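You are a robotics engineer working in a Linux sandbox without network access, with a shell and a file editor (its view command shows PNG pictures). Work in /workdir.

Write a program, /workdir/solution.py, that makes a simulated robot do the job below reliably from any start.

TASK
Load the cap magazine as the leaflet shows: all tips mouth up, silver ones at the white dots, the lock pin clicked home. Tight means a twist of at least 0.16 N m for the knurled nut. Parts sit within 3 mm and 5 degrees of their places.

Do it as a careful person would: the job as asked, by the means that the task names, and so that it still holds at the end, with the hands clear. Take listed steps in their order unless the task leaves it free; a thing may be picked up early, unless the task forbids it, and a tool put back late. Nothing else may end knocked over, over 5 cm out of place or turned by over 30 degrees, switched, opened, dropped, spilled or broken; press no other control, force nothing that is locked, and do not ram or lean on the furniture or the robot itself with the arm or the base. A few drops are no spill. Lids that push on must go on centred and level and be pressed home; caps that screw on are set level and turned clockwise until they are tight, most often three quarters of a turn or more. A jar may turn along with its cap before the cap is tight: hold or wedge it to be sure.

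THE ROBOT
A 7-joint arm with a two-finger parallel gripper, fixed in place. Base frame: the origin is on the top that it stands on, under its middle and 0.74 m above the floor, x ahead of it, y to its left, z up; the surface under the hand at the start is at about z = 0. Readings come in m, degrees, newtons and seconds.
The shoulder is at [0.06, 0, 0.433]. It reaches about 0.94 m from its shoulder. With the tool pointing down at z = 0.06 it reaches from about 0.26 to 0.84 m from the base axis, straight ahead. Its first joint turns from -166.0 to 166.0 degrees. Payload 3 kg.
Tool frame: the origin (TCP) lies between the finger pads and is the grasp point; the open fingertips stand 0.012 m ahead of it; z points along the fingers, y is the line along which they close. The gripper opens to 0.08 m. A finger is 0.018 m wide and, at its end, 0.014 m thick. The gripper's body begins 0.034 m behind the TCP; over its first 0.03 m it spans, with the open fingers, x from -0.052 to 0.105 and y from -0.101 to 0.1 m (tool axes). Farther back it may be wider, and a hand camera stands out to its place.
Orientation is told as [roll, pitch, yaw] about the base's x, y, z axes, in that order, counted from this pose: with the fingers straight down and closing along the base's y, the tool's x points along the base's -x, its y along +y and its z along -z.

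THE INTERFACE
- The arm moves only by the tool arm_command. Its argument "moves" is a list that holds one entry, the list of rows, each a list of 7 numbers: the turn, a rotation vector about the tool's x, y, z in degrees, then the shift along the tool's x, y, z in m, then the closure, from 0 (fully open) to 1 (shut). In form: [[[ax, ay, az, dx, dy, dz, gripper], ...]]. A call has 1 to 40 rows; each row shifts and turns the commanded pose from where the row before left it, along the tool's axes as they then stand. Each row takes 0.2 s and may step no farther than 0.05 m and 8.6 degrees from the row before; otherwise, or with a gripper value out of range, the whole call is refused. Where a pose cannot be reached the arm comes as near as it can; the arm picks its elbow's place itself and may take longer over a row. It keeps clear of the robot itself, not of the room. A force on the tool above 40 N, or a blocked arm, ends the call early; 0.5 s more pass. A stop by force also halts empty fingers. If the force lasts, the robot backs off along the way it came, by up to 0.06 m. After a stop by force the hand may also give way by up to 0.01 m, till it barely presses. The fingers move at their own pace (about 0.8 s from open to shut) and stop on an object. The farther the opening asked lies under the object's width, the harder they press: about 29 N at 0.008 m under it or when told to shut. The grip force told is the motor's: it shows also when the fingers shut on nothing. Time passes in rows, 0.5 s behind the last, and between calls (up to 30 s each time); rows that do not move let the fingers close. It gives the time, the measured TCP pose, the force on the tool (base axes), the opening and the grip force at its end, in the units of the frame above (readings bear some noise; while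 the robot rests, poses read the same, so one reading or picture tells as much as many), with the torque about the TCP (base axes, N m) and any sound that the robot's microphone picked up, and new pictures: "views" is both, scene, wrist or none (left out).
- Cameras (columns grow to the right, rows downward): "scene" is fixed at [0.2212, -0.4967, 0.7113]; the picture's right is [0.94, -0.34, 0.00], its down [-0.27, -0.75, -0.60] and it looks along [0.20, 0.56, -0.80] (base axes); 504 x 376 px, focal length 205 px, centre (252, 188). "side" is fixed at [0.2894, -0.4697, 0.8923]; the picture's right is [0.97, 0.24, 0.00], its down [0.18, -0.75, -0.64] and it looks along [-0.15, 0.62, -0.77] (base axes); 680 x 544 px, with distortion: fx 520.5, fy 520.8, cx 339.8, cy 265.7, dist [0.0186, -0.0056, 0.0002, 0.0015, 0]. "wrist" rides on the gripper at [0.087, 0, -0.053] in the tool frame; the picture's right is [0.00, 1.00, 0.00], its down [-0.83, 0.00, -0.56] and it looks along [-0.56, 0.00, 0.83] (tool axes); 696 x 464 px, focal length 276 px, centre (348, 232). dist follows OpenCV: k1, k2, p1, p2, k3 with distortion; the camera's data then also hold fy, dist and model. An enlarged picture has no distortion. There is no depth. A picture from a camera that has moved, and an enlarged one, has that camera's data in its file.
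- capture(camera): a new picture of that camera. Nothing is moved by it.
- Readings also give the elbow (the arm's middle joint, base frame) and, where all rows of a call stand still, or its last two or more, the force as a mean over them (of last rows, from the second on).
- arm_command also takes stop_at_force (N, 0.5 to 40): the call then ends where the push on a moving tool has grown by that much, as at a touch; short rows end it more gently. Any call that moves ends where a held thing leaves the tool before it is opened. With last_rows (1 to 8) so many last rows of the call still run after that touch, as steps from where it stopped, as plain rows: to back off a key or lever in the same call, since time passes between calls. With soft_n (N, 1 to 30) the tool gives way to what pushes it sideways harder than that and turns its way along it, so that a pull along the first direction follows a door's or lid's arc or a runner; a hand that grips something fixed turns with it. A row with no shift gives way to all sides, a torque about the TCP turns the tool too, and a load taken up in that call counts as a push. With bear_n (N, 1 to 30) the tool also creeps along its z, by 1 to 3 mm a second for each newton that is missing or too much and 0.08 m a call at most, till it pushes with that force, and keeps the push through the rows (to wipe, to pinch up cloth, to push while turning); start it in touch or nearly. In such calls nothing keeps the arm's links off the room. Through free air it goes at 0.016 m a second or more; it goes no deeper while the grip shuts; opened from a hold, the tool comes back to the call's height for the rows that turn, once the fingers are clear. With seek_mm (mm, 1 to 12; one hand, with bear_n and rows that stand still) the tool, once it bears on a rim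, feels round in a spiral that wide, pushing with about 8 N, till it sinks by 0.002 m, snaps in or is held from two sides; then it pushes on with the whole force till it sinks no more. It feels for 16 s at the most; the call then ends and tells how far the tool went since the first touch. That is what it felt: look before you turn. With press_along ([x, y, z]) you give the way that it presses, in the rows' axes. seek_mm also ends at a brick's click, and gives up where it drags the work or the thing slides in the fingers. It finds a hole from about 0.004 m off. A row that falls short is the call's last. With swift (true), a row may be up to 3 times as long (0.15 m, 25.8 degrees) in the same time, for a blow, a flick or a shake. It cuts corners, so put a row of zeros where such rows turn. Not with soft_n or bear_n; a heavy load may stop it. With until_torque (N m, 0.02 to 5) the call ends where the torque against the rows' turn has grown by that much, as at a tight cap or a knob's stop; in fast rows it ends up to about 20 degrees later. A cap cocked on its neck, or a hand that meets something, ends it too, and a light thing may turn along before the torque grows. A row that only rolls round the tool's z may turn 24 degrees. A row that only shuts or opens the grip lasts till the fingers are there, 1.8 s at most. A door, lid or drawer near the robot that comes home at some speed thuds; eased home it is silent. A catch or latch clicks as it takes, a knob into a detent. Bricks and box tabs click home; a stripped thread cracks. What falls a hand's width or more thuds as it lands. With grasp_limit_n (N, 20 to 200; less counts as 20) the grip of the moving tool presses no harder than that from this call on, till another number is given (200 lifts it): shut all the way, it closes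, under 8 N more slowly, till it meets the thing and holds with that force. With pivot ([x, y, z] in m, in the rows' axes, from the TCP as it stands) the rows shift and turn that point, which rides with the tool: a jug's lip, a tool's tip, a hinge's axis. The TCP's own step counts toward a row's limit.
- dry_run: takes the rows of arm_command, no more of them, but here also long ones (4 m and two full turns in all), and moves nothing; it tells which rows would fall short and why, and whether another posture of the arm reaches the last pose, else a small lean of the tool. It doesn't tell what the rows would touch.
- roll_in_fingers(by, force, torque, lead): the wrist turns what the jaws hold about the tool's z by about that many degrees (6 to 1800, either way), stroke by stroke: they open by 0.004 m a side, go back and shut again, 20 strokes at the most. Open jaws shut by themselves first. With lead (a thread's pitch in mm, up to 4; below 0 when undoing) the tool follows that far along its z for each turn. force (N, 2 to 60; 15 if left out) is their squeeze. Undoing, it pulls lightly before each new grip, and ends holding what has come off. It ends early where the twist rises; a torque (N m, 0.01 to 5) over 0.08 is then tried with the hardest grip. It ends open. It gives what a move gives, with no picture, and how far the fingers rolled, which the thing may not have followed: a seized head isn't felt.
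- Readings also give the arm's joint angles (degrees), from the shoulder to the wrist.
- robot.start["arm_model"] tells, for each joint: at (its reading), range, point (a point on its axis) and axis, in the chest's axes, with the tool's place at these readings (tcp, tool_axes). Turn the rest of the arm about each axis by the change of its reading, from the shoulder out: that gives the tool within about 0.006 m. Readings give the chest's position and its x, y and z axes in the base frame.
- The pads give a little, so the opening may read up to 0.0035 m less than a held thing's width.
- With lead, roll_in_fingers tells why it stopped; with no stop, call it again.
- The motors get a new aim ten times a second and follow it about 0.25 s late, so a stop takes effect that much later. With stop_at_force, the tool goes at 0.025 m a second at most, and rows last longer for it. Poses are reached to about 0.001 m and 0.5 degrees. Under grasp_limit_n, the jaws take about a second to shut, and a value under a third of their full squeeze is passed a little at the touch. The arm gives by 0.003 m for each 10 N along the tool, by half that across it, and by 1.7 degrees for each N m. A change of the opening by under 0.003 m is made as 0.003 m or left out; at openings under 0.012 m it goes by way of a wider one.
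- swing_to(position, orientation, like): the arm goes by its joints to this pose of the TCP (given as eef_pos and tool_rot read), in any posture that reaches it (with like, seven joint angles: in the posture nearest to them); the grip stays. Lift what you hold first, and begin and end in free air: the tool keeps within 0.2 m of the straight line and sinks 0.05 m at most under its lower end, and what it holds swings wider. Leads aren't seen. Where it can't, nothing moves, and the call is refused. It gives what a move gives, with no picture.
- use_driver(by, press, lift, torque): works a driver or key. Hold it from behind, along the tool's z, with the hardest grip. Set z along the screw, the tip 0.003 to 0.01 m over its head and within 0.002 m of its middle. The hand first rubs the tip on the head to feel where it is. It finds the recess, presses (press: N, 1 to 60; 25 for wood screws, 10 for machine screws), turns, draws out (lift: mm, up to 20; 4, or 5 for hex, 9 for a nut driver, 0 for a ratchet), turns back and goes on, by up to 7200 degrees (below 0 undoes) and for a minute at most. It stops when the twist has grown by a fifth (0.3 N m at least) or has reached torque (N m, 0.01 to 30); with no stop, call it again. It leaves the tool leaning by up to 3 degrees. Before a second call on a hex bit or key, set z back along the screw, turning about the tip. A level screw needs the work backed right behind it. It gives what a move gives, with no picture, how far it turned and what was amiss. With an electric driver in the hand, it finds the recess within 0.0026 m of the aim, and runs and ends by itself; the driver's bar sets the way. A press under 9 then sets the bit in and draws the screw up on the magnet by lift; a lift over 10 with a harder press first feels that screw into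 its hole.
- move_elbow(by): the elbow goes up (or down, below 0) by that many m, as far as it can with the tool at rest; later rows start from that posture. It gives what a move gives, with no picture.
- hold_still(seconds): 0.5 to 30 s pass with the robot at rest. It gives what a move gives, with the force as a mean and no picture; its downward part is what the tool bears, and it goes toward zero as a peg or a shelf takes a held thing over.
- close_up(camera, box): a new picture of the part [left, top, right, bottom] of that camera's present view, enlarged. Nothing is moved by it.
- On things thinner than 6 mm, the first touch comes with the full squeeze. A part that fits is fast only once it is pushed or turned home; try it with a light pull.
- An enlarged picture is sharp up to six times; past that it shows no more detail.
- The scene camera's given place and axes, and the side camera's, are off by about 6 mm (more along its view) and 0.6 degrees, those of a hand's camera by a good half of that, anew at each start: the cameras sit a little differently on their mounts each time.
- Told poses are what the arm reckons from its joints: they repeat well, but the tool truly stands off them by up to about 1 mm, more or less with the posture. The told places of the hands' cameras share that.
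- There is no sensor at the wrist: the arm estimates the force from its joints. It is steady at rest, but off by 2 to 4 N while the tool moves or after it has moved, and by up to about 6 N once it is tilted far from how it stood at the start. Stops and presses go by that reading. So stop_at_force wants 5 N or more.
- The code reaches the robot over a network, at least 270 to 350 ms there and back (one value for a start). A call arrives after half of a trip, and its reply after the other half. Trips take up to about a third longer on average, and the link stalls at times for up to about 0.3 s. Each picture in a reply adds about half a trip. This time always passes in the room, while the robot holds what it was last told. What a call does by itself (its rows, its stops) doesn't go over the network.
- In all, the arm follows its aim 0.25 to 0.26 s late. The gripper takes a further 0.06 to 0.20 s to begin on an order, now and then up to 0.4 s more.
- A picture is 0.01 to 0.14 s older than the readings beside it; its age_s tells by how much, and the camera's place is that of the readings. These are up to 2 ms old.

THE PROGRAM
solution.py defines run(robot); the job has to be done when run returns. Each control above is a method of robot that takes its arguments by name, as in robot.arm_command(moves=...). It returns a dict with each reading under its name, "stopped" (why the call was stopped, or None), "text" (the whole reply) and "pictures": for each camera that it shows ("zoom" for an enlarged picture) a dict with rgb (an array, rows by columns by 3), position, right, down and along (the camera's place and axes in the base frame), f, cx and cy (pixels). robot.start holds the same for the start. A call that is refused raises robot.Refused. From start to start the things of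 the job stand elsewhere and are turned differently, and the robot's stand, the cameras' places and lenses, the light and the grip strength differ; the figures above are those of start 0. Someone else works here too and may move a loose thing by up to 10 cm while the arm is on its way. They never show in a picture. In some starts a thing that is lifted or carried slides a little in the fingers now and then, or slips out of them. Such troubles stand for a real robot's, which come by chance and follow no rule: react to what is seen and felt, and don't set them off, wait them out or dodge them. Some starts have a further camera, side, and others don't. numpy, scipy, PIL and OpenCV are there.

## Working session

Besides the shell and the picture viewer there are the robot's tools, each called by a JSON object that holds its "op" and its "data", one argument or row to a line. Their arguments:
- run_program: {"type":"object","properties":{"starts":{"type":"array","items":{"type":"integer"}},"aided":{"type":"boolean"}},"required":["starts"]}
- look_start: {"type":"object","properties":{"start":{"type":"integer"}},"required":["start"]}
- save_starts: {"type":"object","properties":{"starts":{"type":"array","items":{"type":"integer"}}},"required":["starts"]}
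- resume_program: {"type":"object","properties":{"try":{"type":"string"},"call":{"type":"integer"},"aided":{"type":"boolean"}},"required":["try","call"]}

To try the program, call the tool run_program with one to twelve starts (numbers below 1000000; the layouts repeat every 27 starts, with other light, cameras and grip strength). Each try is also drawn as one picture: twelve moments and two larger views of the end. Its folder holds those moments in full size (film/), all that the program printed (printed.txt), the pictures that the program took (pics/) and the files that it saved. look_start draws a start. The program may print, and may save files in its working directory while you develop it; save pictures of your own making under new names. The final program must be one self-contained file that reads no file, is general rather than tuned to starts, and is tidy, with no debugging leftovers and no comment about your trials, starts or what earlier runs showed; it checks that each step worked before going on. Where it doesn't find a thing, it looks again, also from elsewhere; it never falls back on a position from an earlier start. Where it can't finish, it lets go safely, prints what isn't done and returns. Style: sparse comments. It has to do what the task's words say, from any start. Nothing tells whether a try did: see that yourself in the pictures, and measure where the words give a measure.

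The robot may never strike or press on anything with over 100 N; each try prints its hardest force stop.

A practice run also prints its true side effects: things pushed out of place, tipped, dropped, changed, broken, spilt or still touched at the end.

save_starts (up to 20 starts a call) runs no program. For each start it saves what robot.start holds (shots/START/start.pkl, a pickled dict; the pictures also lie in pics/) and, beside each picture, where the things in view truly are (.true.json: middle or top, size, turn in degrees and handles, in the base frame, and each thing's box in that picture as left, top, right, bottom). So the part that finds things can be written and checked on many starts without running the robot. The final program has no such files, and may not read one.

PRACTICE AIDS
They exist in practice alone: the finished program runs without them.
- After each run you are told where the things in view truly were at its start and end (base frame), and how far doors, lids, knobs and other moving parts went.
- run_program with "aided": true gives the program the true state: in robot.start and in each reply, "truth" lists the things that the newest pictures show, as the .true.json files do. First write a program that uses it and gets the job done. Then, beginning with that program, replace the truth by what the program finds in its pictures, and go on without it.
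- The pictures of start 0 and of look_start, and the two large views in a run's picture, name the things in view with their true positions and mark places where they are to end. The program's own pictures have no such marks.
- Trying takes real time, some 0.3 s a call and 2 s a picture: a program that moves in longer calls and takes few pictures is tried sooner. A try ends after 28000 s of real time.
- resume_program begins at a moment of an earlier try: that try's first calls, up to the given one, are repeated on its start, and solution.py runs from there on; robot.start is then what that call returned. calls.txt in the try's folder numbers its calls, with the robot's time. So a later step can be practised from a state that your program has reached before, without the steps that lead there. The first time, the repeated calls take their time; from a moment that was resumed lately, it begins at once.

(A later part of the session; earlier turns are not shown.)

```bash
cd /workdir && cat src/g_sight.py
```

```text
# ---------------------------------------------------------------- finding things

SURE = 0.48
OFFSET_SPREAD = np.array([0.004, 0.004, 0.006, 0.006, 0.006, 0.006])
LEAFLET_FACE = np.array([[0.21, 0, 0], [0, 0.1565, 0.265]])
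ALL_WAYS = np.vstack([turn(2, np.linspace(0, 360, round(1 + 19 * np.sin(np.radians(pitch))), endpoint=False)) @ turn(1, pitch)
                      for pitch in range(0, 181, 18)])


def end_on(held):
    """1 if the camera looks along a held thing's axis, 0 if it looks across it."""
    return abs(unit(PAD - CAMERA_AT) @ held.R[:, 2])


class Sight:
    def __init__(self, arm, room):
        self.arm, self.room, self.camera = arm, room, Camera(arm.robot.start['pictures']['wrist'])

    def picture(self, p=None, radius=None):
        """A new picture, enlarged to that radius round p if one is given."""
        arm, camera = self.arm, self.camera
        if p is None:
            return Picture(arm.robot.capture(camera='wrist')['pictures']['wrist'], camera, arm.gap)
        d = ((p - arm.p) @ arm.R - camera.at) @ camera.axes - camera.offset[:3]
        focal = camera.f / max(d[2], 0.02)
        half = camera.size / 2 * np.clip(2 * radius * focal / camera.size[1], 1 / 6, 1)
        middle = np.clip(d[:2] * focal + camera.size / 2, half, camera.size - half)
        box = [int(round(x)) for x in (*middle - half, *middle + half)]
        return Picture(arm.robot.close_up(camera='wrist', box=box)['pictures']['zoom'], camera, arm.gap)

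    def fit(self, picture, kind, around, reach, axes=UPRIGHT, height=0.0, play=180):
        """The best pose near a place, with the origin at that height and these axes turned about the vertical: (quality, thing)."""
        step = np.clip(max(kind.radius / 12, reach / 12), 0.001, 0.004)
        period = kind.period if abs(axes[2, 2]) > 0.99 else 360
        span, pace = min(period / 2, play), min(np.degrees(1.4 * step / kind.extent), 8)
        turns = turn(2, np.arange(-(span // pace), span // pace + 1) * pace) @ axes
        centres = grid(at_height(around, height + (axes @ kind.middle)[2]), reach, step)
        _, p, R = match(picture, kind.shape, centres, turns, step, kind.middle)
        freedom = PLANAR if period else SLIDING
        _, p, R = refine([picture], kind.shape, p, R, freedom, (1.3 * step, 0.7 * step))
        if kind is WHEEL and span > 18:
            _, p, R = match(picture, kind.shape, p[None], R @ turn(2, POCKETS - 18), 0.001)
        quality, p, R = refine([picture], kind.shape, p, R, freedom, (0.001, 0.0007))
        return quality, Thing(kind, p, R)

    def tint(self, picture, thing):
        """Its middling brightness, its warmth where it is warmest and its middling greenness."""
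        mask = np.zeros(picture.rgb.shape[:2], np.uint8)
        body = thing.solids[0].corners
        picture.paint(mask, 0.8 * body + 0.2 * body.mean(0), 1)
        shown = mask * picture.clear > 0
        return np.diag(np.percentile(picture.colours[shown], (50, 75, 50), 0)) if shown.any() else np.full(3, np.nan)

    def named(self, picture, thing):
        """Whether its colour suits its kind; a tip gets the kind of its metal."""
        bright, warm, green = self.tint(picture, thing)
        if thing.kind.shape is TIP:
            thing.kind = COPPER if warm > 0.75 else SILVER
            return green > -0.35 if warm > 0.75 else bright > -0.9
        if thing.kind is PIN:
            return warm > 0.75 and green < -0.3
        return warm < 0.75 and (bright > -0.4 if thing.kind is COVER else bright < 0)

    def find_drum(self, picture):
        cell = 0.003
        g = np.arange(-0.6, 0.6, cell)
        places = at_height(picture.eye, 0.032) + np.stack([*np.meshgrid(g, g), np.zeros((len(g), len(g)))], -1)
        warm = picture.sample((picture.colours[..., 1] > 0.75).astype(np.float32), picture.project(places))
        r = length(np.stack(np.meshgrid(*[np.arange(-32, 33) * cell] * 2), -1))
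        inside, outside = r < 0.064, (r > 0.08) & (r < 0.096)
        score = cv2.filter2D(warm, -1, inside / inside.sum() - outside / outside.sum())
        for _ in range(3):
            spot = places.reshape(-1, 3)[score.argmax()]
            quality, drum = self.fit(self.picture(spot, 0.14), DRUM, spot, 0.018)
            if quality > 0.42:
                return drum
            score[apart(places, spot) < 0.06] = -1
        return None

    def find_wall(self, picture):
        """The wall stands along the table's edge behind the drum."""
        normals = heading(self.room.drum.yaw + 90 + np.arange(-15, 15.1, 0.5))
        depth = picture.ground(picture.table.astype(float), 0.0) @ normals.T
        edge = np.percentile(depth, 99.5, 0)
        inside = ((picture.table > 4) & (picture.table < picture.size - 4)).all(1)
        k = ((abs(depth[inside] - edge) < 0.005).sum(0) - 2 * abs(np.arange(len(normals)) - 30)).argmax()
        return slab(1, 2, 0, 2, (edge[k] + 1, 0)).placed(0 * UP, turn(2, bearing(normals[k])))

    def find_leaflet(self, picture):
        """The pose at which its face covers paper, and has the table round it: (score, thing)."""
        bright, warm, _ = np.moveaxis(picture.colours, 2, 0)
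        paper = np.where((bright > 0) & (warm > 0.3), 1.0, np.where(picture.odd, -0.2, -1.0))
        rim = [(x, 0) for x in np.linspace(-1, 1, 15)] + [(x, y) for x in (-1, 1) for y in np.linspace(0.05, 1, 10)]
        inward = np.array([(-x * (abs(x) == 1) / 0.21, (y == 0) / 0.308) for x, y in rim])
        drum = self.room.drum
        best = (-1, drum.p + 0.2 * drum.R[:, 1], drum.yaw)
        for reach, step, span, pace in ((0.4, 0.012, 48, 4), (0.018, 0.003, 5, 1)):
            field = cv2.GaussianBlur((paper * picture.clear).astype(np.float32), (0, 0), 0.4 * step * picture.scale(drum.p))
            places, found = grid(best[1], reach, step), []
            for yaw in best[2] + np.arange(-span, span + 1, pace):
                inner, outer = (picture.sample(field, picture.project(
                    places[:, None] + (rim + side * (0.003 + 0.7 * step) * inward) @ LEAFLET_FACE @ turn(2, yaw).T)) for side in (1, -1))
                score = np.minimum(inner, -outer).clip(0).mean(1) + 0.3 * inner.mean(1)
                found.append((score.max(), places[score.argmax()], yaw))
            best = max(found, key=lambda f: f[0])
        return best[0], Thing(LEAFLET, best[1], turn(2, best[2]))

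    def calibrate(self, views):
        """Fits the camera's offset and the drum's pose to views (picture, tool p, tool R); gives how many served."""
        drum, camera = self.room.drum, self.camera
        camera.at = np.mean([(picture.told_at - p) @ R for picture, p, R in views], 0)
        camera.axes = Rotation.from_matrix([R.T @ picture.told_axes for picture, _, R in views]).mean().as_matrix()
        marks = np.vstack([0.066 * heading(np.arange(0, 360, 60)) + 0.032 * UP, [POST_AT, 0, 0.05]])

        def misses(x):
            camera.offset = x[:6] * OFFSET_SPREAD
            drum.p, drum.R = start + x[6:8] @ (0.03 * np.eye(3)[:2]), turn(2, yaw + 4 * x[8])
            return np.concatenate([(picture.project(drum.p + marks @ drum.R.T) - uv).ravel() / picture.scale(drum.p) / spread
                                   for picture, uv, spread in sightings] + [x])

        start, yaw, x = drum.p, drum.yaw, np.zeros(9)
        for search in (0.02, 0.004):
            sightings = []
            for picture, _, _ in views:
                p, R = max((match(picture, DRUM.shape, grid(drum.p + dz * UP, search, 0.002), [drum.R], 0.002)
                            for dz in np.linspace(-0.6, 0.6, 7) * search), key=lambda found: found[0])[1:]
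                quality, p, R = refine([picture], DRUM.shape, p, R, ANY_WAY, (0.004, 0.003, 0.002, 0.001, 0.0007))
                if quality > 0.5:
                    sightings.append((picture, picture.project(p + marks @ R.T), 0.0004 + 0.002 * length(picture.eye - p)))
            x = least_squares(misses, x, loss='soft_l1', f_scale=2).x
            misses(x)
        return len(sightings)

    def scan(self):
        """Adds the things on the table that are in view and not yet known."""
        picture, room = self.picture(), self.room
        unknown = cv2.fillConvexPoly(np.zeros_like(picture.odd), cv2.convexHull(picture.table), 1) & (picture.clear > 0)
        unknown = cv2.erode(unknown, np.ones((7, 7), np.uint8)) & picture.odd
        for outline in cv2.findContours(unknown, cv2.RETR_LIST, cv2.CHAIN_APPROX_SIMPLE)[0]:
            if cv2.contourArea(outline) < np.pi * (0.013 * picture.f / picture.eye[2]) ** 2:
                cv2.drawContours(unknown, [outline], 0, 1, -1)

        def explain(solids, margin):
            mask = np.zeros_like(unknown)
            for s in solids:
                picture.paint(mask, s.corners, 1)
            unknown[cv2.dilate(mask, cv2.getStructuringElement(cv2.MORPH_ELLIPSE, (2 * margin + 1,) * 2)) > 0] = 0

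        explain(STAND + [s for t in room.fixed for s in t.solids], 4)
        explain([s for t in room.loose if t.kind is not CLUTTER for s in t.solids], 3)
        cell = 0.0015
        g = np.arange(-0.45, 0.45, cell)
        places = at_height(picture.eye, 0.012) + np.stack([*np.meshgrid(g, g), np.zeros((len(g), len(g)))], -1)
        pixels = picture.project(places)
        near = (apart(places, picture.eye) < 0.9 * picture.eye[2]) & (apart(places, SHOULDER) < 0.95)
        for block in room.all(LONG_BLOCK, SQUARE_BLOCK):
            self.scan_block(block)
        for _ in range(45):
            depth = cv2.distanceTransform(picture.sample(unknown, pixels) * near, cv2.DIST_L2, 5) * cell
            spot, radius = places.reshape(-1, 3)[depth.argmax()], depth.max()
            if radius < 0.0035:
                break
            thing = self.identify(spot, radius)
            if thing:
                self.add(thing)
                explain(thing.solids + (self.scan_block(thing) if thing.kind.name in HOLES else []), 3)
            elif 0.006 < radius < 0.03 and clearance(spot[None, None], room.solids(), beneath=False)[0] > 0.015:
                room.loose.append(Thing(CLUTTER, at_height(spot, 0), UPRIGHT))
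            explain([column(0.8 * radius if thing else 1.3 * radius, 0.011, 0.013, spot)], 1)

    def knows(self, thing):
        return any(t.kind.shape is thing.kind.shape and length(t.middle - thing.middle) < 0.012 for t in self.room.loose + self.room.fixed)

    def add(self, thing):
        """Enters a thing unless it is known already; it takes the place of what could not be named there."""
        room = self.room
        if not self.knows(thing):
            room.loose = [t for t in room.loose if t.kind is not CLUTTER or apart(t.p, thing.middle) > thing.kind.extent + 0.012]
            room.loose.append(thing)

    def identify(self, spot, radius):
        """The thing on the table that makes a patch of that radius, or None."""
        picture = self.picture(spot, 1.8 * radius + 0.025)
        kinds = [k for k in (WHEEL, SILVER, COVER, NUT, PIN, *BLOCKS)
                 if (0.012 if k is COVER else 0.4 * k.radius) < radius < 1.6 * k.radius + 0.005
                 and (k.shape is TIP or not any(t.kind is k for t in self.room.loose + self.room.fixed))]
        found = []
        for kind in kinds:
            reach = 0.012 + 0.4 * abs(kind.radius - radius) + 0.02 * (kind is LONG_BLOCK)
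            for rest in kind.rests:
                quality, thing = self.fit(picture, kind, spot, reach, *rest)
                if quality > SURE and self.named(picture, thing):
                    found.append((quality + 2 * min(kind.extent, 0.07) + 0.1 * (rest is kind.rests[0]), thing))
        return max(found, key=lambda f: f[0])[1] if found else None

    def locate(self, pictures, kind, around, reach):
        """A thing that may lie any way and on anything, from pictures taken from several sides; None if there is none."""
        room = self.room
        solids = [s for t in room.fixed + room.loose if t.kind not in (CLUTTER, LEAFLET) for s in t.solids
                  if s.distance(at_height(around, s.high[2])[None])[0] < reach]
        top = max([0] + [s.high[2] for s in solids])
        step, turns = 0.002, ALL_WAYS
        if kind.period:
            _, level = max((self.fit(pictures[0], kind, around, reach, UPRIGHT, z) for z in np.arange(0, top + 0.02, 0.012)),
                           key=lambda f: f[0])
            step, turns, solids = 0.003, np.vstack([leans(7, 14, 21) @ turn(2, yaw) @ level.R for yaw in (-3, 0, 3)]), []
            around, reach = level.middle, 0.015
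        places = np.vstack([grid(at_height(around, z), reach, step) for z in np.arange(0.004, top + 0.028, step)])
        places = places[clearance(places[:, None], solids) > 0.002]
        scores, axes = match_in_space(pictures, kind, places, turns, step)
        found = []
        for _ in range(4):
            k = scores.argmax()
            for start in axes[k] @ turn(1, [0] if kind.period else [0, 180]):
                _, p, R = refine(pictures, kind.shape, places[k] - start @ kind.middle, start, ANY_WAY, (1.6 * step, step, 0.0015, 0.001))
                quality = np.mean([refine([picture], kind.shape, p, R, SLIDING, (0.001, 0.0007))[0] for picture in pictures])
                thing, lowest = Thing(kind, p, R), p[2] + (kind.corners @ R[2]).min()
                if quality > 0.55 and lowest > -0.004 and self.named(pictures[0], thing) and not self.knows(thing):
                    found.append((quality, thing))
            scores[length(places - places[k]) < 0.007] = -1
        return self.rested(pictures[0], max(found, key=lambda f: f[0])[1]) if found else None

    def rested(self, picture, thing):
        """The thing measured anew as lying flat on the top under it, if it nearly does."""
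        floor, axis = self.room.floor(thing.middle, thing.middle[2] + 0.001), thing.R[:, 2]
        for axes, height in thing.kind.rests:
            flat = swivel(axis, UP if axes is UPRIGHT else axis * [1, 1, 0])
            if rotation_between(flat, UPRIGHT) < (2.5 if thing.kind.period else 7) and abs(thing.p[2] - floor - height) < 0.004:
                return self.fit(picture, thing.kind, thing.middle, 0.004, flat @ thing.R, floor + height, 4)[1]
        return thing

    def scan_block(self, block):
        """Adds the tips that stand in a block and gives their solids."""
        if apart(block.p, self.arm.p + self.arm.R @ CAMERA_AT) > 0.3:
            return []
        picture, solids = self.picture(block.middle, 0.075), []
        for hole in HOLES[block.kind.name]:
            tip = self.tip_at(picture, block.p + block.R @ np.array([*hole, 4]) / 1000)
            if tip:
                self.add(tip)
                solids += tip.solids
        return solids

    def tip_at(self, picture, p):
        """The tip that stands in a dark hole at p, if there is one; its rim is brighter than what lies round it."""
        quality, tip = self.fit(picture, SUNK_TIP, p, 0.003, UPRIGHT, p[2])
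        circles = tip.p + MOUTH_AT * UP + np.multiply.outer([0.007, 0.0095], heading(np.arange(0, 360, 10)))
        rim, around = np.median(picture.sample(picture.colours, picture.project(circles)), 1)
        if quality > SURE and rim[0] > around[0] - 0.12 and rim[1] < 2:
            return Thing(COPPER if self.tint(picture, tip)[1] > 0.75 else SILVER, tip.p, tip.R)
        return None

    def confirm(self, thing):
        """The thing as it is seen from close by, or None if it is not about there."""
        picture = self.picture(thing.middle, thing.kind.extent + 0.016)
        quality, seen = self.fit(picture, thing.kind, thing.middle, 0.009, thing.R, thing.p[2], 12)
        return seen if quality > SURE and self.named(picture, seen) and seen.kind is thing.kind else None

    def seated(self, goal):
        """The thing that is seen at its goal in the magazine, or None."""
        if goal.kind is NUT:
            return None if self.nut_height(goal.p) is None else goal
        picture = self.picture(goal.middle, goal.kind.extent + 0.016)
        if goal.kind.shape is TIP:
            return self.tip_at(picture, goal.p)
        kind = SUNK_PIN if goal.kind is PIN else goal.kind
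        _, seen = self.fit(picture, kind, goal.middle, 0.004, goal.R, goal.p[2], 12)
        quality, p, _ = refine([picture], kind.shape, seen.p, seen.R, LEVEL if kind.period else SHIFTING, (0.0015, 0.001, 0.0007))
        return Thing(goal.kind, at_height(seen.p, goal.p[2]), seen.R) if quality > 0.55 and length(p - goal.p) < 0.004 else None

    def nut_height(self, seat):
        """How far the nut stands above its seat on the stud, or None if it is not there."""
        picture = self.picture(seat + 0.014 * UP, 0.04)
        _, p, R = match(picture, NUT.shape, seat + np.outer(np.arange(-0.003, 0.014, 0.0005), UP), [UPRIGHT], 0.001)
        quality, p, R = refine([picture], NUT.shape, p, R, SHIFTING * [0.1, 0.1, 1, 0, 0, 0], (0.0015, 0.001, 0.0007))
        return p[2] - seat[2] if quality > 0.35 and self.named(picture, Thing(NUT, p, R)) else None

    def drift(self, thing):
        """How far a part of the magazine appears from its place in this posture; notes how it has turned in its play."""
        kind = thing.kind
        picture = self.picture(thing.middle, kind.extent + 0.01)
        _, seen = self.fit(picture, kind, thing.middle, 0.004, self.room.drum.R, thing.p[2], 0 if kind is DRUM else 12)
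        quality, p, R = refine([picture], kind.shape, seen.p, seen.R, LEVEL, (0.002, 0.0015, 0.001, 0.0007))
        if quality < SURE or length(p - thing.p) > 0.006:
            return 0 * UP
        if kind is not DRUM:
            thing.R = R
        return p - thing.p

    def hold(self, held):
        """How a thing sits in the fingers now (in the tool's axes), or None if it can't be made out."""
        kind, arm = held.kind, self.arm
        picture = self.picture(arm.p + arm.R @ held.middle, 1.3 * kind.extent + 0.012)
        expected = held.moved(picture.tool_p, picture.tool_R)
        x, y, z = picture.tool_R.T
        ray = picture.tool_R @ unit(PAD - CAMERA_AT)
        freedom = ANY_WAY if kind.period else np.array([[*0.002 * z, 0, 0, 0], [*0.00015 * ray, 0, 0, 0], [*0.0003 * y, 0, 0, 0],
                                                        [0, 0, 0, *0.03 * y]])
        pivot = (PAD - held.p) @ held.R
        pitches = np.arange(-10, 11) * 1.5 if kind.period else np.arange(-10, 11) * 4 if end_on(held) < 0.9 else [0]
        turns = [spin(np.radians(pitch) * y) @ expected.R @ turn(2, yaw)
                 for pitch in pitches for yaw in ((-6, -3, 0, 3, 6) if kind.period else (0,))]
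        places = grid(picture.tool_p + picture.tool_R @ PAD, 0.011, 0.001, np.array([x * bool(kind.period), z]))
        found = []
        for bonus, (p, R) in ((0.04, (expected.p, expected.R)), (0, match(picture, kind.shape, places, turns, 0.0012, pivot)[1:])):
            quality, p, R = refine([picture], kind.shape, p, R, freedom, (0.002, 0.0012, 0.0008, 0.0006))
            found.append((quality + bonus, Thing(kind, p, R)))
        quality, seen = max(found, key=lambda f: f[0])
        return seen.seen_from(picture.tool_p, picture.tool_R) if quality > 0.4 else None
```

```bash
cd /workdir && cat src/a_geometry.py src/c_arm.py; cat dev/hook.py; cat x.sh
```

```text
"""Loads the cap magazine: wheel, silver tips, copper tips, cover, nut, lock pin."""
import heapq
import itertools
import re
from functools import cached_property

import cv2
import numpy as np
from scipy.optimize import least_squares
from scipy.spatial.transform import Rotation

UP = np.array([0.0, 0.0, 1.0])
DOWNWARD = np.diag([-1.0, 1.0, -1.0])


class Trouble(Exception):
    """A step did not work out."""


class Again(Trouble):
    """A step has to be planned anew; nothing has been lost from sight."""


class OutOfReach(Again):
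    """The arm can't take a pose."""


# ---------------------------------------------------------------- geometry

def turn(axis, degrees):
    a = np.radians(np.asarray(degrees, float))
    i, j = (axis + 1) % 3, (axis + 2) % 3
    M = np.zeros(a.shape + (3, 3))
    M[..., axis, axis] = 1
    M[..., i, i] = M[..., j, j] = np.cos(a)
    M[..., j, i] = np.sin(a)
    M[..., i, j] = -np.sin(a)
    return M


def spin(vector):
    return Rotation.from_rotvec(vector).as_matrix()


def attitude(yaw, tilt=0.0):
    """Tool axes; a positive tilt lifts the camera's side."""
    return turn(2, yaw) @ turn(1, tilt) @ DOWNWARD


def heading(degrees):
    a = np.radians(degrees)
    return np.stack([np.cos(a), np.sin(a), 0 * a], -1)


def bearing(v):
    return np.degrees(np.arctan2(v[..., 1], v[..., 0]))


def wrap(degrees, period=360):
    return (degrees + period / 2) % period - period / 2


def length(v):
    return np.linalg.norm(v, axis=-1)


def unit(v):
    return v / np.maximum(length(v), 1e-12)[..., None]


def apart(a, b):
    return length(np.asarray(a)[..., :2] - np.asarray(b)[..., :2])


def at_height(p, z):
    return np.array([p[0], p[1], z])


def angle_between(a, b):
    return np.degrees(np.arccos(np.clip((unit(a) * unit(b)).sum(-1), -1, 1)))


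def rotation_between(A, B):
    return np.degrees(np.arccos(np.clip(((A * B).sum((-1, -2)) - 1) / 2, -1, 1)))


def swivel(a, b):
    """The least rotation that takes direction a to direction b."""
    return spin(unit(np.cross(a, b)) * np.radians(angle_between(a, b)))


def leans(*angles):
    """No turn, and leans by these angles to eight sides."""
    return spin([0 * UP] + [np.radians(a) * h for a in angles for h in heading(np.arange(0, 360, 45))])


class Solid:
    """A convex obstacle, given by its outward planes and its corners."""

    def __init__(self, normals, corners):
        self.normals, self.corners = unit(np.array(normals, np.float32)), np.array(corners, float)
        self.offsets = (self.normals @ self.corners.T).max(1).astype(np.float32)
        self.low, self.high = self.corners.min(0), self.corners.max(0)

    def distance(self, P):
        return (self.normals @ P.T - self.offsets[:, None]).max(0)

    def placed(self, p, R):
        return Solid(self.normals @ R.T, p + self.corners @ R.T)


def prism(outline, normals, bottom, top):
    return Solid([*normals, UP, -UP], [at_height(c, z) for c in outline for z in (bottom, top)])


def column(r, bottom, top, at=(0, 0)):
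    around = heading(np.arange(0, 360, 22.5))
    return prism(at_height(at, 0) + r * around, around, bottom, top)


def slab(x, y, bottom, top, at=(0, 0)):
    outline = [(at[0] + i * x, at[1] + j * y) for i in (-1, 1) for j in (-1, 1)]
    return prism(outline, heading(np.arange(0, 360, 90.0)), bottom, top)


def clearance(P, solids, radii=0.0, cap=0.04, beneath=True):
    """The least distance of each of n sets of points or balls (n x k x 3) from the solids, or from those not beneath it."""
    out, Q = np.full(len(P), cap), np.ascontiguousarray(np.moveaxis(P, 2, 0), np.float32)
    low, high = Q.min(2) - cap - np.max(radii), Q.max(2) + cap + np.max(radii)
    if not beneath:
        low[2] += cap - 0.0005
    bounds = np.reshape([(s.low, s.high) for s in solids], (-1, 2, 3, 1))
    near = ((low < bounds[:, 1]) & (high > bounds[:, 0])).all(1)
    for k in np.nonzero(near.any(1))[0]:
        d = solids[k].distance(Q[:, near[k]].reshape(3, -1).T).reshape(-1, P.shape[1]) - radii
        out[near[k]] = np.minimum(out[near[k]], d.min(1))
    return out


# ---------------------------------------------------------------- moving

THREAD_PITCH = 1.25
TIGHT = 0.24


class Arm:
    """Keeps the readings and the commanded pose (aim, axes), from which all rows are counted."""

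    def __init__(self, robot):
        self.robot = robot
        self.take(robot.start)
        self.aim, self.axes = self.p, self.R
        self.closure = float(np.clip(1 - self.gap / FULL_GAP, 0, 1))

    def take(self, reply):
        self.p = np.array(reply['eef_pos'], float)
        self.R = Rotation.from_euler('xyz', reply['tool_rot'], degrees=True).as_matrix() @ DOWNWARD
        self.q = np.array(reply['joint angles'], float)
        self.gap, self.twist = reply['finger_gap'], reply['wrist_torque'][2]
        self.stopped = reply['stopped']
        self.text = reply['text']

    def rows(self, way, step):
        poses, rows = [(self.aim, self.axes)], []
        for goal, axes in way:
            p, R = poses[-1]
            vector = Rotation.from_matrix(R.T @ axes).as_rotvec()
            n = int(max(1, np.ceil(length(goal - p) / step), np.ceil(np.degrees(length(vector)) / 6)))
            for i in range(1, n + 1):
                shift = poses[-1][1].T @ (goal - p) / n
                rows.append([*np.degrees(vector / n).tolist(), *shift.tolist(), self.closure])
                poses.append((p + (goal - p) * i / n, R @ spin(vector * i / n)))
        return poses, rows

    def follow(self, way, step=0.012, **options):
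        """Straight moves through poses; False if the arm was stopped."""
        poses, rows = self.rows(way, step)
        for first in range(0, len(rows), 40):
            self.take(self.robot.arm_command(moves=[rows[first:first + 40]], **options))
            if self.stopped:
                row = re.search(r'row (\d+)', self.stopped)
                k = min(first + (int(row[1]) if row else 1), len(rows))
                (start, _), (end, self.axes) = poses[k - 1], poses[k]
                self.aim = start + unit(end - start) * ((self.p - start) @ unit(end - start))
                if 'measured' in self.stopped or length(self.aim - self.p) > 0.003 or rotation_between(self.axes, self.R) > 1.5:
                    self.aim, self.axes = self.p, self.R
                return False
        self.aim, self.axes = poses[-1]
        return True

    def move(self, p, R=None, step=0.012, **options):
        return self.follow([(p, self.axes if R is None else R)], step, **options)

    def feel(self, p, force=7):
        """Moves on to p, slowly at the last, until it touches something; True if it got there."""
        for _ in range(4):
            before, way = self.p, p - self.aim
            stops = [(p - left * unit(way), self.axes) for left in (0.004, 0.003, 0.002, 0.001) if left < length(way)]
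            if self.follow([*stops, (p, self.axes)], 0.004, stop_at_force=force):
                return length(self.p - p) < 0.008
            if length(self.p - before) < 0.001:
                break
        return False

    def seek(self, force, width):
        """Bears down and feels round for a hole."""
        self.take(self.robot.arm_command(moves=[[[0] * 6 + [self.closure]] * 3], bear_n=force, seek_mm=width,
                                         press_along=(self.R.T @ -UP).tolist()))
        self.aim, self.axes = self.p, self.R

    def roll(self, degrees):
        """Turns what is between the fingers along a thread, stroke by stroke; True if it ran against the twist."""
        self.take(self.robot.roll_in_fingers(by=degrees, force=20, torque=0.32, lead=np.copysign(THREAD_PITCH, degrees).item()))
        self.aim, self.axes, self.closure = self.p, self.R, float(np.clip(1 - self.gap / FULL_GAP, 0, 1))
        return 'torque asked' in self.text

    def holds_twist(self):
        """Turns the grip clockwise by steps. The twist is read as what opening takes away, which leaves out the joints' friction."""
        gap = self.gap
        if self.q[6] > 50:
            self.move(self.aim, self.axes @ turn(2, -65))
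        for _ in range(7):
            self.set_gap(0)
            self.move(self.aim, self.axes @ turn(2, 8))
            self.rest()
            loaded = self.twist
            self.set_gap(gap)
            self.rest()
            if loaded - self.twist > TIGHT:
                return True
        return False

    def reaches(self, way):
        return 'would fall short' not in self.robot.dry_run(moves=[self.rows(way, 0.02)[1]])['text']

    def settle(self, p, R):
        """Takes out the small errors that friction leaves."""
        self.move(p, R)
        for _ in range(3):
            self.rest()
            if apart(p, self.p) < 0.0003 and rotation_between(R, self.R) < 0.4:
                break
            self.move(self.aim + p - self.p, R @ self.R.T @ self.axes)

    def swing(self, q, splits=2):
        """A straight joint move, in parts if it is long or refused."""
        start = self.q
        if abs(q - start).max() < 100:
            p, R = chain(q)[-1]
            angles = Rotation.from_matrix(R @ DOWNWARD).as_euler('xyz', degrees=True)
            try:
                self.take(self.robot.swing_to(position=p.tolist(), orientation=angles.tolist(), like=q.tolist()))
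                self.aim, self.axes = (self.p, self.R) if self.stopped else (p, R)
                return not self.stopped
            except self.robot.Refused:
                if not splits:
                    return self.follow(list(zip(*chain(np.linspace(start, q, 7)[1:])[-1])), 0.03) and length(self.p - p) < 0.01
                splits -= 1
        return self.swing((start + q) / 2, splits) and self.swing(q, splits)

    def set_gap(self, gap):
        closure = float(np.clip(1 - gap / FULL_GAP, 0, 1))
        if closure != self.closure:
            self.closure = closure
            if not self.move(self.aim):
                self.move(self.aim)

    def rest(self):
        self.take(self.robot.hold_still(seconds=0.5))


import pickle, time
np.set_printoptions(precision=4, suppress=True, linewidth=170)
LOG = open('log.txt', 'w'); T0 = time.time(); TRUTH = {}; SAVE = [True]; DRY = ['']
def log(*a): print(*a, file=LOG, flush=True)
def mm(p): return str((np.array(p) * 1000).round(1).tolist())
_take = Arm.take
def take(self, reply):
    _take(self, reply); self.n = getattr(self, 'n', -1) + 1; self.t = reply['time_s']; self.F = reply['wrist_force']
    if 'truth' in reply: self.truth = reply['truth']
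    extra = [l for l in self.text.split('\n') if l.split(':')[0] not in ('time_s','eef_pos','tool_rot','wrist_force','mean force','wrist_torque','finger_gap','grasp_force','joint angles','elbow','chest position','chest axes','stops so far','truth',"joints allow a turn about the tool's z of") and 'picture' not in l and l.strip()]
    if extra: log(f'  [{self.n}] t{self.t}', mm(self.p), 'F', self.F, 'gap', round(self.gap * 1000, 1), ' | '.join(extra).replace("the commanded pose now lies on the row's line, as far along as the tool got", '').replace('the force on the tool changed by as much as was asked', 'FORCE')[:400])
Arm.take = take
_reaches = Arm.reaches
def reaches(self, way):
    r = _reaches(self, way); self.n += 1
    if not r: log('  dry run refuses', DRY[0][-200:])
    return r
Arm.reaches = reaches
_picture = Sight.picture
def picture(self, p=None, radius=None):
    pic = _picture(self, p, radius); self.arm.n += 1; pic.n = self.arm.n; pic.truth = TRUTH.get('last')
    if SAVE[0]:
        ok, png = cv2.imencode('.jpg', pic.rgb[..., ::-1], [cv2.IMWRITE_JPEG_QUALITY, 97, cv2.IMWRITE_JPEG_SAMPLING_FACTOR, cv2.IMWRITE_JPEG_SAMPLING_FACTOR_444])
        with open('shots.pkl', 'ab') as f:
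            pickle.dump(dict(n=pic.n, jpg=png, f=pic.f, cx=pic.middle[0], cy=pic.middle[1], position=pic.told_at, right=pic.told_axes[:, 0], down=pic.told_axes[:, 1], along=pic.told_axes[:, 2],
                             arm_p=self.arm.p, arm_R=self.arm.R, gap=pic.gap, camera=dict(self.camera.__dict__), truth=pic.truth, at=p, radius=radius), f)
    return pic
Sight.picture = picture
def nearest(pic, thing):
    if not pic.truth: return ''
    t = min(pic.truth, key=lambda t: apart(np.array(t['centre']), thing.middle))
    return f"| {t['name']} d{apart(np.array(t['centre']), thing.middle) * 1000:.1f} yaw{t['yaw']} tilt{t['tilt']} z{t['foot_top_z'][0]}"
_fit = Sight.fit
def fit(self, pic, kind, around, reach, axes=UPRIGHT, *a, **k):
    q, t = _fit(self, pic, kind, around, reach, axes, *a, **k)
    up = abs(t.R[2, 2]) > 0.5
    log(f'  fit[{pic.n}] {kind.name} pitch{angle_between(t.R[:, 2], UP):.0f} q{q:.2f}', mm(t.p), f'yaw{t.yaw if up else bearing(t.R[:, 2]):.1f} tint', self.tint(pic, t).round(2), nearest(pic, t))
    return q, t
Sight.fit = fit
def traced(cls, name, show=lambda r: ''):
    f = getattr(cls, name)
    def g(self, *a, **k):
        arm = self.arm if hasattr(self, 'arm') else self
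        log(f'{name}[{arm.n}] t{arm.t} real{time.time() - T0:.0f}', *[x.kind.name + mm(x.p) if isinstance(x, Thing) else x.name if isinstance(x, Kind) else mm(x) if isinstance(x, np.ndarray) and x.shape == (3,) else round(x, 4) if isinstance(x, float) else '' for x in a])
        try: r = f(self, *a, **k)
        except Trouble as e: log(f'  TROUBLE in {name}[{arm.n}]: {e}'); raise
        s = show(r)
        if s: log('  ->', s)
        return r
    setattr(cls, name, g)
traced(Sight, 'identify', lambda t: t.kind.name if t else 'nothing')
traced(Sight, 'find_leaflet', lambda r: f'{r[0]:.2f} {mm(r[1].p + r[1].R[:, 1] * 0.0965)} {r[1].yaw:.1f}')
traced(Sight, 'find_wall', lambda s: f'{s.corners[0]} {bearing(s.normals[0]):.1f} {-s.offsets[2]:.3f}')
traced(Sight, 'calibrate', lambda r: f'views {r} q {np.round(QUAL[-14:], 2)}')
for n in ('scan',): traced(Sight, n)
for n in ('look_round', 'calibrate', 'install', 'take', 'set_down', 'let_go', 'inspect', 'straighten', 'tighten', 'take_stock', 'study', 'search', 'withdraw'): traced(Job, n)
traced(Sight, 'locate', lambda t: f'{t.kind.name} {mm(t.p)} axis {t.R[:, 2].round(2)} q {np.round(QUAL[-22:], 2)}' if t else f'NOTHING q {np.round(QUAL[-16:], 2)}')
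traced(Sight, 'nut_height', lambda h: f'{h} q{QUAL[-1]:.2f}')
traced(Arm, 'roll', str); traced(Arm, 'holds_twist', str)
traced(Job, 'sink', lambda r: str(r))
traced(Sight, 'seated', lambda t: (mm(t.p) + f' yaw{t.yaw:.1f}' if t else 'NOT SEEN') + f' q{QUAL[-1]:.2f}')
traced(Sight, 'drift', lambda d: mm(d) + f' q{QUAL[-1]:.2f}')
_survey = Job.survey
def survey(job):
    first = not hasattr(job, 'surveyed'); job.surveyed = 1; log(f'survey[{job.arm.n}] real{time.time() - T0:.0f}'); _survey(job)
    log('  missing', [k.name for k in job.room.missing()], 'loose', len(job.room.loose), 'offset', (job.sight.camera.offset * [1000, 1000, 1000, 57.3, 57.3, 57.3]).round(2), 'at', mm(job.sight.camera.at))
    if first and len(job.room.fixed) < 3: pickle.dump(dict(wall=job.room.furniture[-1].__dict__, table=job.room.table, things=[(t.kind.name, t.p, t.R) for t in job.room.fixed + job.room.loose], mount=job.sight.camera.offset), open('room.pkl', 'wb'))
Job.survey = survey
_hold = Sight.hold
def hold(self, held):
    seen = _hold(self, held)
    log(f'  hold[{self.arm.n}] {held.kind.name}', 'NOT MADE OUT' if not seen else f'moved {mm(seen.middle - held.middle)} turned {np.degrees(Rotation.from_matrix(seen.R @ held.R.T).as_rotvec()).round(1)} now {mm(seen.middle)} q{QUAL[-2]:.2f}/{QUAL[-1]:.2f}', 'gap', round(self.arm.gap * 1000, 1))
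    return seen
Sight.hold = hold
QUAL = []; _refine = refine
def refine(*a):
    r = _refine(*a); QUAL.append(r[0]); return r
_come = Job.come_above
def come_above(job, a, *m):
    log(f'  come[{job.arm.n}] to', mm(a.p), f'yaw{bearing(a.R[:, 1]) - 90:.0f} tilt{np.degrees(np.arcsin(a.R[2, 0])):.0f} cost{a.cost:.0f} way', mm(a.hover - a.above), 'q', a.posture.round())
    try: return _come(job, a, *m)
    finally:
        if abs(job.arm.q - a.posture).max() > 15: log('  posture is', job.arm.q)
Job.come_above = come_above
_swing = Arm.swing
def swing(arm, q, splits=2):
    if splits < 2: log('  swing split', splits)
    return _swing(arm, q, splits)
Arm.swing = swing

class Spy:
    def __init__(self, robot): self.r = robot
    def __getattr__(self, name):
        f = getattr(self.r, name)
        if name not in ('capture', 'close_up', 'swing_to', 'dry_run'): return f
        def g(**k):
            try: reply = f(**k)
            except self.r.Refused as e: log('  REFUSED', name, str(e)[:150]); raise
            TRUTH['last'] = reply.get('truth'); DRY[0] = reply['text'] if name == 'dry_run' else ''; return reply
        return g
_init = Arm.__init__
Arm.__init__ = lambda self, robot: _init(self, Spy(robot))

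_run = run
def run(robot):
    try: _run(robot)
    finally: log('END real', round(time.time() - T0))
#!/bin/bash
# dev build: sources + logging hooks (+ an experiment that overrides run)
cd /workdir; cat src/*.py dev/hook.py ${1:+dev/$1.py} > solution.py
```

```bash
cd /workdir && cat src/b_robot.py; cat tmp/g16.py; cat dev/lib.py; cat dev/sum.py; cat dev/mkr.py
```

```text
# ---------------------------------------------------------------- the robot's shape and kinematics

SHOULDER = np.array([0.06, 0.0, 0.433])
UPPER_ARM, FOREARM = np.array([0.0825, 0, 0.316]), np.array([-0.0825, 0, 0.384])
WRIST_TO_TOOL = np.array([-0.088, 0, 0.207])
LIMITS = np.array([[-164, 164], [-99, 99], [-164, 164], [6, 174], [-164, 164], [-33, 179], [-209, 119]], float)
FULL_GAP = 0.08
PAD = np.array([0, 0, 0.0036])
CAMERA_AT = np.array([0.0868, 0, -0.0534])
CAMERA_AXES = np.array([[0, -0.8268, -0.5625], [1, 0, 0], [0, -0.5625, 0.8268]])

# Balls (x, y, z, r in mm) on each link, from the shoulder to the hand.
LINK_BALLS = [np.array(balls) / 1000 for balls in (
    [(0, -75, 0, 58), (0, -35, -60, 60)],
    [(0, 75, 0, 58), (0, 35, 60, 60), (0, 0, 120, 58), (0, 0, 180, 58)],
    [(-82, 0, -80, 60), (-40, 35, -35, 58), (0, 60, 0, 55)],
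    [(0, -60, 0, 55), (-40, -35, 40, 58), (-82, 0, 90, 58)],
    [(0, 0, -230, 58), (0, 40, -180, 50), (0, 80, -130, 34), (0, 90, -80, 36), (0, 80, -5, 53), (0, 30, 0, 50)],
    [(0, -5, 0, 50), (-45, 0, 0, 50), (-88, 0, -35, 50), (-88, 0, 15, 48)],
    [(0, 0, -135, 48), (0, -70, -125, 28), (0, 78, -108, 26), (0, -75, -68, 36), (0, 75, -68, 36),
     (93, 0, -65, 26), (-40, 0, -64, 26)])]
BALL_RADII = np.concatenate([b[:, 3] for b in LINK_BALLS])
BALL_LINK = np.concatenate([[i] * len(b) for i, b in enumerate(LINK_BALLS)])
BALL_PAIRS = np.nonzero((BALL_LINK[None] - BALL_LINK[:, None] >= 3)
                        | ((BALL_LINK[None] == 6) & (BALL_LINK[:, None] == 4)))
OUTER_BALLS = (BALL_LINK >= 2) & (np.arange(len(BALL_LINK)) < len(BALL_LINK) - 4)
STAND = [slab(0.175, 0.175, 0.068, 0.101, (-0.028, 0.044)), column(0.112, 0, 0.07), column(0.076, 0.1, 0.24, SHOULDER),
         slab(0.092, 0.085, 0.1, 0.24, (-0.005, 0)), column(0.06, 0.24, 0.49, SHOULDER), column(0.04, 0.1, 1.5, (-0.17, 0.175))]
TABLE = slab(2, 2, -0.1, 0)
LEVERS = np.array([0.6, 0.65, 0.5, 0.5, 0.25, 0.25, 0.12]) * np.pi / 180


def shell(lo, hi, step):
    """Points on the faces of a box given in mm."""
    axes = [np.linspace(a, b, int(np.ceil((b - a) / step)) + 1) for a, b in zip(lo, hi)]
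    P = np.stack(np.meshgrid(*axes), -1).reshape(-1, 3)
    return P[((P == lo) | (P == hi)).any(1)] / 1000


FINGER = np.vstack([shell((-9, 0, -5), (9, 14, 9.5), 7.5), shell((-6.5, 0, 12), (6.5, 14, 12.3), 14),
                    shell((-10, 11, -15), (10, 20, -14), 10), shell((-11, 12, -34), (11, 26, -22), 14)])
FINGER_OUTLINES = [shell((-10, -0.5, -6), (10, 15, 13), 30),
                   np.vstack([shell((-10, 3, -6), (10, 15, -5), 30), shell((-12, 10, -36), (12, 27, -20), 30)])]
CAMERA_BODY = shell((-17, -14, -26), (17, 14, 1), 14) @ CAMERA_AXES.T + CAMERA_AT
HAND = np.vstack([shell((-20, -101, -42), (20, 101, -34), 11), shell((-24, -101, -106), (24, 101, -56), 26),
                  shell((-53, -18, -84), (-30, 18, -45), 13), shell((30, -8, -92), (75, 8, -68), 16), CAMERA_BODY])


def finger_points(gap):
    finger = FINGER + [0, gap / 2, 0]
    return np.vstack([finger, finger * [1, -1, 1]])


def place_points(points, p, R):
    return p[..., None, :] + points @ np.swapaxes(R, -1, -2)


def chain(q):
    """The place and axes of each link for joint readings q."""
    R1 = turn(2, q[..., 0])
    R2 = R1 @ turn(1, q[..., 1])
    R3 = R2 @ turn(2, q[..., 2])
    R4 = R3 @ turn(1, q[..., 3])
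    R5 = R4 @ turn(2, q[..., 4])
    R6 = R5 @ turn(1, q[..., 5])
    elbow = SHOULDER + R3 @ UPPER_ARM
    wrist = elbow + R4 @ FOREARM
    shoulder = np.broadcast_to(SHOULDER, elbow.shape)
    return [(shoulder, R1), (shoulder, R2), (elbow, R3), (elbow, R4), (wrist, R5), (wrist, R6),
            (wrist + R6 @ WRIST_TO_TOOL, R6 @ turn(2, q[..., 6]))]


def postures(p, R, q7=np.arange(-203.0, 116.0, 3.0)):
    """The elbow-up postures that put the tool at this pose, one for each feasible last-joint angle."""
    R6 = R @ turn(2, -q7)
    d = p - R6 @ WRIST_TO_TOOL - SHOULDER
    a, b = length(UPPER_ARM), length(FOREARM)
    found = []
    with np.errstate(invalid='ignore'):
        q4 = np.degrees(np.arccos((length(d) ** 2 - a * a - b * b) / (2 * a * b))) + angle_between(UPPER_ARM, FOREARM)
        v4 = turn(1, -q4) @ UPPER_ARM + FOREARM
        v6 = np.einsum('nij,ni->nj', R6, d)
        roll = np.degrees(np.arcsin(-v6[:, 1] / v4[:, 0]))
        for q5 in (roll, wrap(180 - roll)):
            q6 = wrap(np.degrees(np.arctan2(v4[:, 0] * np.cos(np.radians(q5)), v4[:, 2])
                                 - np.arctan2(v6[:, 0], v6[:, 2])))
            R3 = R6 @ turn(1, -q6) @ turn(2, -q5) @ turn(1, -q4)
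            for s in (1, -1):
                found.append(np.stack([bearing(s * R3[:, :, 2]), s * np.degrees(np.arccos(R3[:, 2, 2])),
                                       bearing(s * R3[:, 2] * [-1, 1, 0]), q4, q5, q6, q7], 1))
    q = np.vstack(found)
    return q[(joint_room(q) > 2) & (abs(q[:, 2]) < 110) & (q[:, 3] > 30)]


def joint_room(q):
    return np.minimum(q - LIMITS[:, 0], LIMITS[:, 1] - q).min(-1)


def arm_clearance(q, solids):
    """How far each posture keeps from the arm itself and from the solids."""
    balls = np.concatenate([place_points(b[:, :3], *link) for b, link in zip(LINK_BALLS, chain(q))], 1)
    i, j = BALL_PAIRS
    own = (length(balls[:, i] - balls[:, j]) - BALL_RADII[i] - BALL_RADII[j]).min(1)
    return own, clearance(balls[:, OUTER_BALLS], solids, BALL_RADII[OUTER_BALLS])


def best_posture(p, R, solids, near, keep=0.07):
    """The easiest clear posture for a tool pose and its cost, or (None, inf)."""
    q = postures(p, R)
    if not len(q):
        return None, np.inf
    own, room = arm_clearance(q, solids)
    room = np.minimum(own + 0.005, room)
    cost = (0.12 * abs(q[:, 2]) + 0.06 * abs(q[:, 4]) + keep * length(q - near)
            + 1.5 * np.maximum(18 - joint_room(q), 0) + 0.8 * np.maximum(55 - q[:, 3], 0) + 600 * (0.04 - room))
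    cost[room < 0.004] = np.inf
    k = cost.argmin()
    return (q[k], cost[k]) if np.isfinite(cost[k]) else (None, np.inf)


def route(start, goal, points, solids, rng):
    """Postures from start to goal, joined by straight joint moves that keep the arm and the tool's points clear."""
    def state(q):
        p, R = chain(q)[-1]
        own, room = arm_clearance(q, solids)
        return p, own, np.minimum(room, clearance(place_points(points, p, R), solids))

    ends, own_at_ends, room_at_ends = state(np.array([start, goal]))

    def clear(q):
        p, own, room = state(q)
        need = (room_at_ends - 0.002 + 0.15 * length(p[:, None] - ends)).min(1)
        return (room > np.minimum(need, 0.02)) & (own > min(0, own_at_ends.min()) - 0.001)

    def passable(a, b):
        q = np.linspace(a, b, int(abs(b - a) @ LEVERS / 0.012) + 3)[1:-1]
        return clear(q[len(q) % 5 // 2::5]).all() and clear(q).all()

    if passable(start, goal):
        return [goal]
    vias = [best_posture(p + h * UP, R, solids, q, 0.5)[0]
            for q in (start, goal) for p, R in [chain(q)[-1]] for h in (0.04, 0.1, 0.18, 0.3)]
    scattered = (start + rng.uniform(-0.1, 1.1, (400, 1)) * (goal - start) + [0, -8, 0, -12, 0, 0, 0]
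                 + rng.normal(size=(400, 7)) * rng.uniform(0.2, 1, (400, 1)) * [25, 20, 20, 25, 30, 25, 40])
    vias = np.vstack([q for q in vias if q is not None] + [scattered[joint_room(scattered) > 3]])
    nodes = np.vstack([start, goal, vias[clear(vias)][:90]])
    cost = length((nodes[:, None] - nodes) * LEVERS) + 0.15
    queue, came_from = [(0, 0, 0, 0)], {}
    for _ in range(2500):
        if not queue:
            break
        _, spent, node, parent = heapq.heappop(queue)
        if node in came_from or (node and not passable(nodes[parent], nodes[node])):
            continue
        came_from[node] = parent
        if node == 1:
            way = [1]
            while came_from[way[-1]]:
                way.append(came_from[way[-1]])
            return list(nodes[way[::-1]])
        for k in range(1, len(nodes)):
            if k not in came_from:
                heapq.heappush(queue, (spent + cost[node, k] + 1.3 * cost[k, 1] * (k != 1), spent + cost[node, k], k, node))
    raise OutOfReach('no clear way for the arm')


exec(open('/workdir/dev/lib.py').read())
D=pickle.load(open('/workdir/runs/044_start16/room.pkl','rb'))
K = {k.name: k for k in (DRUM, LEAFLET, CLUTTER, *BLOCKS, *WANTED)}
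things=[Thing(K[n],p,R) for n,p,R in D['things']]
room=Room(); room.drum=things[0]; room.fixed=things[:2]; room.loose=things[2:]
wall = Solid.__new__(Solid); wall.__dict__.update(D['wall']); room.furniture.append(wall); room.table = D['table']
class A: q=np.array([0,0,0,150,0,30,0.]); p=np.array([.4,0,.2])
pl=Planner(A,room)
tip=min(room.all(SILVER),key=lambda t:t.p[0]); print(tip.p)
room.loose=[t for t in room.loose if t.kind is not SILVER or t is tip]
print([(t.kind.name,t.p) for t in room.loose if apart(t.p,tip.p)<0.25])
def show(tag):
    t=time.time(); g=list(itertools.islice(pl.grips(tip),4))
    print(tag,round(time.time()-t,1),[(round(bearing(a.R[:,1])-90),round(np.degrees(np.arcsin(a.R[2,0]))),round(a.cost),(a.p*1000).round(1),a.posture.round()) for a in g])
if __name__=='__main__':
  show('as is')
  for t in list(room.loose):
    if t is not tip and apart(t.p,tip.p)<0.16:
        room.loose.remove(t); show('without '+t.kind.name); room.loose.append(t)
import glob, pickle, sys, time
sys.path.insert(0, '/workdir/tmp'); from mont import mont
for _f in sorted(glob.glob('/workdir/src/*.py')): exec(compile(open(_f).read(), _f, 'exec'))
np.set_printoptions(precision=4, suppress=True, linewidth=170)
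def bgr(p): return p.rgb[..., ::-1].copy()
def dots(im, uv, col=(0, 255, 0), r=1.2):
    for u, v in uv.reshape(-1, 2):
        if abs(u) < 5e3 and abs(v) < 5e3: cv2.circle(im, (int((u - .5) * 16), int((v - .5) * 16)), int(r * 16), col, -1, cv2.LINE_AA, 4)
    return im
def pic_of(d, camera=None):
    if 'jpg' in d: d = dict(d, rgb=cv2.imdecode(d['jpg'], 1)[..., ::-1].copy())
    if camera is None:
        camera = Camera(d)
        if 'camera' in d: camera.__dict__.update(d['camera'])
        elif 'mount' in d: camera.offset = d['mount']
    p = Picture(d, camera, d['gap']); p.truth = d.get('truth'); p.n = d.get('n'); p.at = d.get('at'); return p
def folder(r): return (glob.glob(f'/workdir/runs/{r}') or sorted(glob.glob(f'/workdir/runs/{r}*')))[-1]
def shots(r):
    out = {}
    with open(folder(r) + '/shots.pkl', 'rb') as f:
        while True:
            try: d = pickle.load(f); out[d['n']] = d
            except EOFError: return out
def load(f, mount): return pic_of(pickle.load(open(f, 'rb')), mount)
def show(pic, shape, p, R, im=None, col=(0, 255, 0)):
    P, _ = shape.edges(p, R, pic.eye); return dots(bgr(pic) if im is None else im, pic.project(p + P @ R.T), col)
def ortho(pic, p, R, half, res, ticks=0.01):
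    g = np.arange(-half, half, res) + res / 2; X, Y = np.meshgrid(g, -g)
    im = pic.sample(bgr(pic), pic.project(p + np.stack([X, Y, 0 * X], -1) @ R.T))
    for t in np.arange(-(half // ticks), half // ticks + 1) * ticks:
        for s in np.arange(-(half // ticks), half // ticks + 1) * ticks: dots(im, np.array([t + half, s + half]) / res, (0, 255, 255) if t == 0 or s == 0 else (0, 255, 0), .9)
    return im
LAY = pickle.load(open('/workdir/dev/layouts.pkl', 'rb'))
class FakeArm:
    class robot: start = dict(pictures=dict(wrist=dict(f=275.9, rgb=np.zeros((464, 696, 3)))))
def offline(): return Sight(FakeArm(), Room())
# short digest of runs: python3 dev/sum.py 027 [more]
import sys,glob,re
for d in sorted(sum([glob.glob(f'/workdir/runs/{a}*') for a in sys.argv[1:]],[]),key=lambda d:(d.split('_')[0],int(d.split('start')[1]))):
    try: L=open(d+'/log.txt').read().split('\n')
    except FileNotFoundError: print(d,'no log'); continue
    k=int(d.split('start')[1]); print('==',d.split('/')[-1],'layout',k%27,L[-2] if len(L)>1 else '')
    cur='';last=''
    for l in L:
        if l.startswith('install'): cur=re.sub(r' t[\d.]+ real\d+','',l)[7:].split('[')[0:2]; cur=cur[1].replace(']','')
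        show=False
        if 'TROUBLE' in l:
            m=l.split(': ',1)[1]; show=m!=last; last=m
        elif l.startswith(('take','come','  come','survey')): last=''
        if 'NOT MADE' in l or 'REFUSED' in l and 0 or 'dry run' in l or 'posture is' in l or l.startswith('set_down') or ('missing [' in l and 'missing []' not in l): show=True
        if l.startswith('  [') and ('heard' in l and 'snap' not in l or 'stopped' in l and not any(w in l for w in ('FORCE','torque asked','it sank','snapped'))): show=True
        if l.startswith('  hold') and 'moved' in l:
            v=[float(x) for x in re.findall(r'-?\d+\.?\d*',l.split('moved')[1].split('now')[0])]
            show=max(map(abs,v[:3]))>1.6 or max(map(abs,v[3:6]))>3
        if l.startswith('  [') and 'first touch' in l: l=l.split('F [')[0]+'seek '+l.split('first touch:')[1][:32]; show=True
        if show: print('  ',cur,'|',l.strip()[:170])
# python3 dev/mkr.py RUN DONE [extra.py] -> solution.py that resumes the job with DONE goals fitted
import sys,pickle,base64,os
run,done=sys.argv[1],int(sys.argv[2])
import glob
d=open(glob.glob(f'/workdir/runs/{run}')[0]+'/room.pkl','rb').read()
extra=open('/workdir/dev/'+sys.argv[3]+'.py').read() if len(sys.argv)>3 else 'def before(job): pass\n'
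open('/workdir/dev/r.py','w').write(f'''
import base64
D = pickle.loads(base64.b64decode({base64.b64encode(d)!r}))
{extra}
def run(robot):
    robot.start['pictures'] = robot.capture(camera='wrist')['pictures']
    job = Job(robot); room = job.room; job.arm.n = 0
    K = {{k.name: k for k in (DRUM, LEAFLET, CLUTTER, *BLOCKS, *WANTED)}}
    things = [Thing(K[n], p, R) for n, p, R in D['things']]
    room.drum = things[0]; room.fixed = [t for t in things if t.kind in (DRUM, LEAFLET)]
    wall = Solid.__new__(Solid); wall.__dict__.update(D['wall']); room.furniture.append(wall); room.table = D['table']
    job.sight.camera.offset = D['mount']
    room.fixed += job.goals()[:{done}]
    room.loose = [t for t in things if t.kind in BLOCKS]
    job.surveyed = 1
    job.arm.closure = 1 - job.arm.gap / 0.08
    job.arm.move(job.arm.aim + 0.05 * UP)
    before(job)
    job.look_round = job.calibrate = lambda: None
    survey = job.survey
    def first(): job.survey = survey; job.take_stock()
    job.survey = first
    try: job.work()
    except Trouble as e: print('Stopped', e)
    job.withdraw(); log('END real', round(time.time() - T0))
''')
os.system('/workdir/x.sh r')
```

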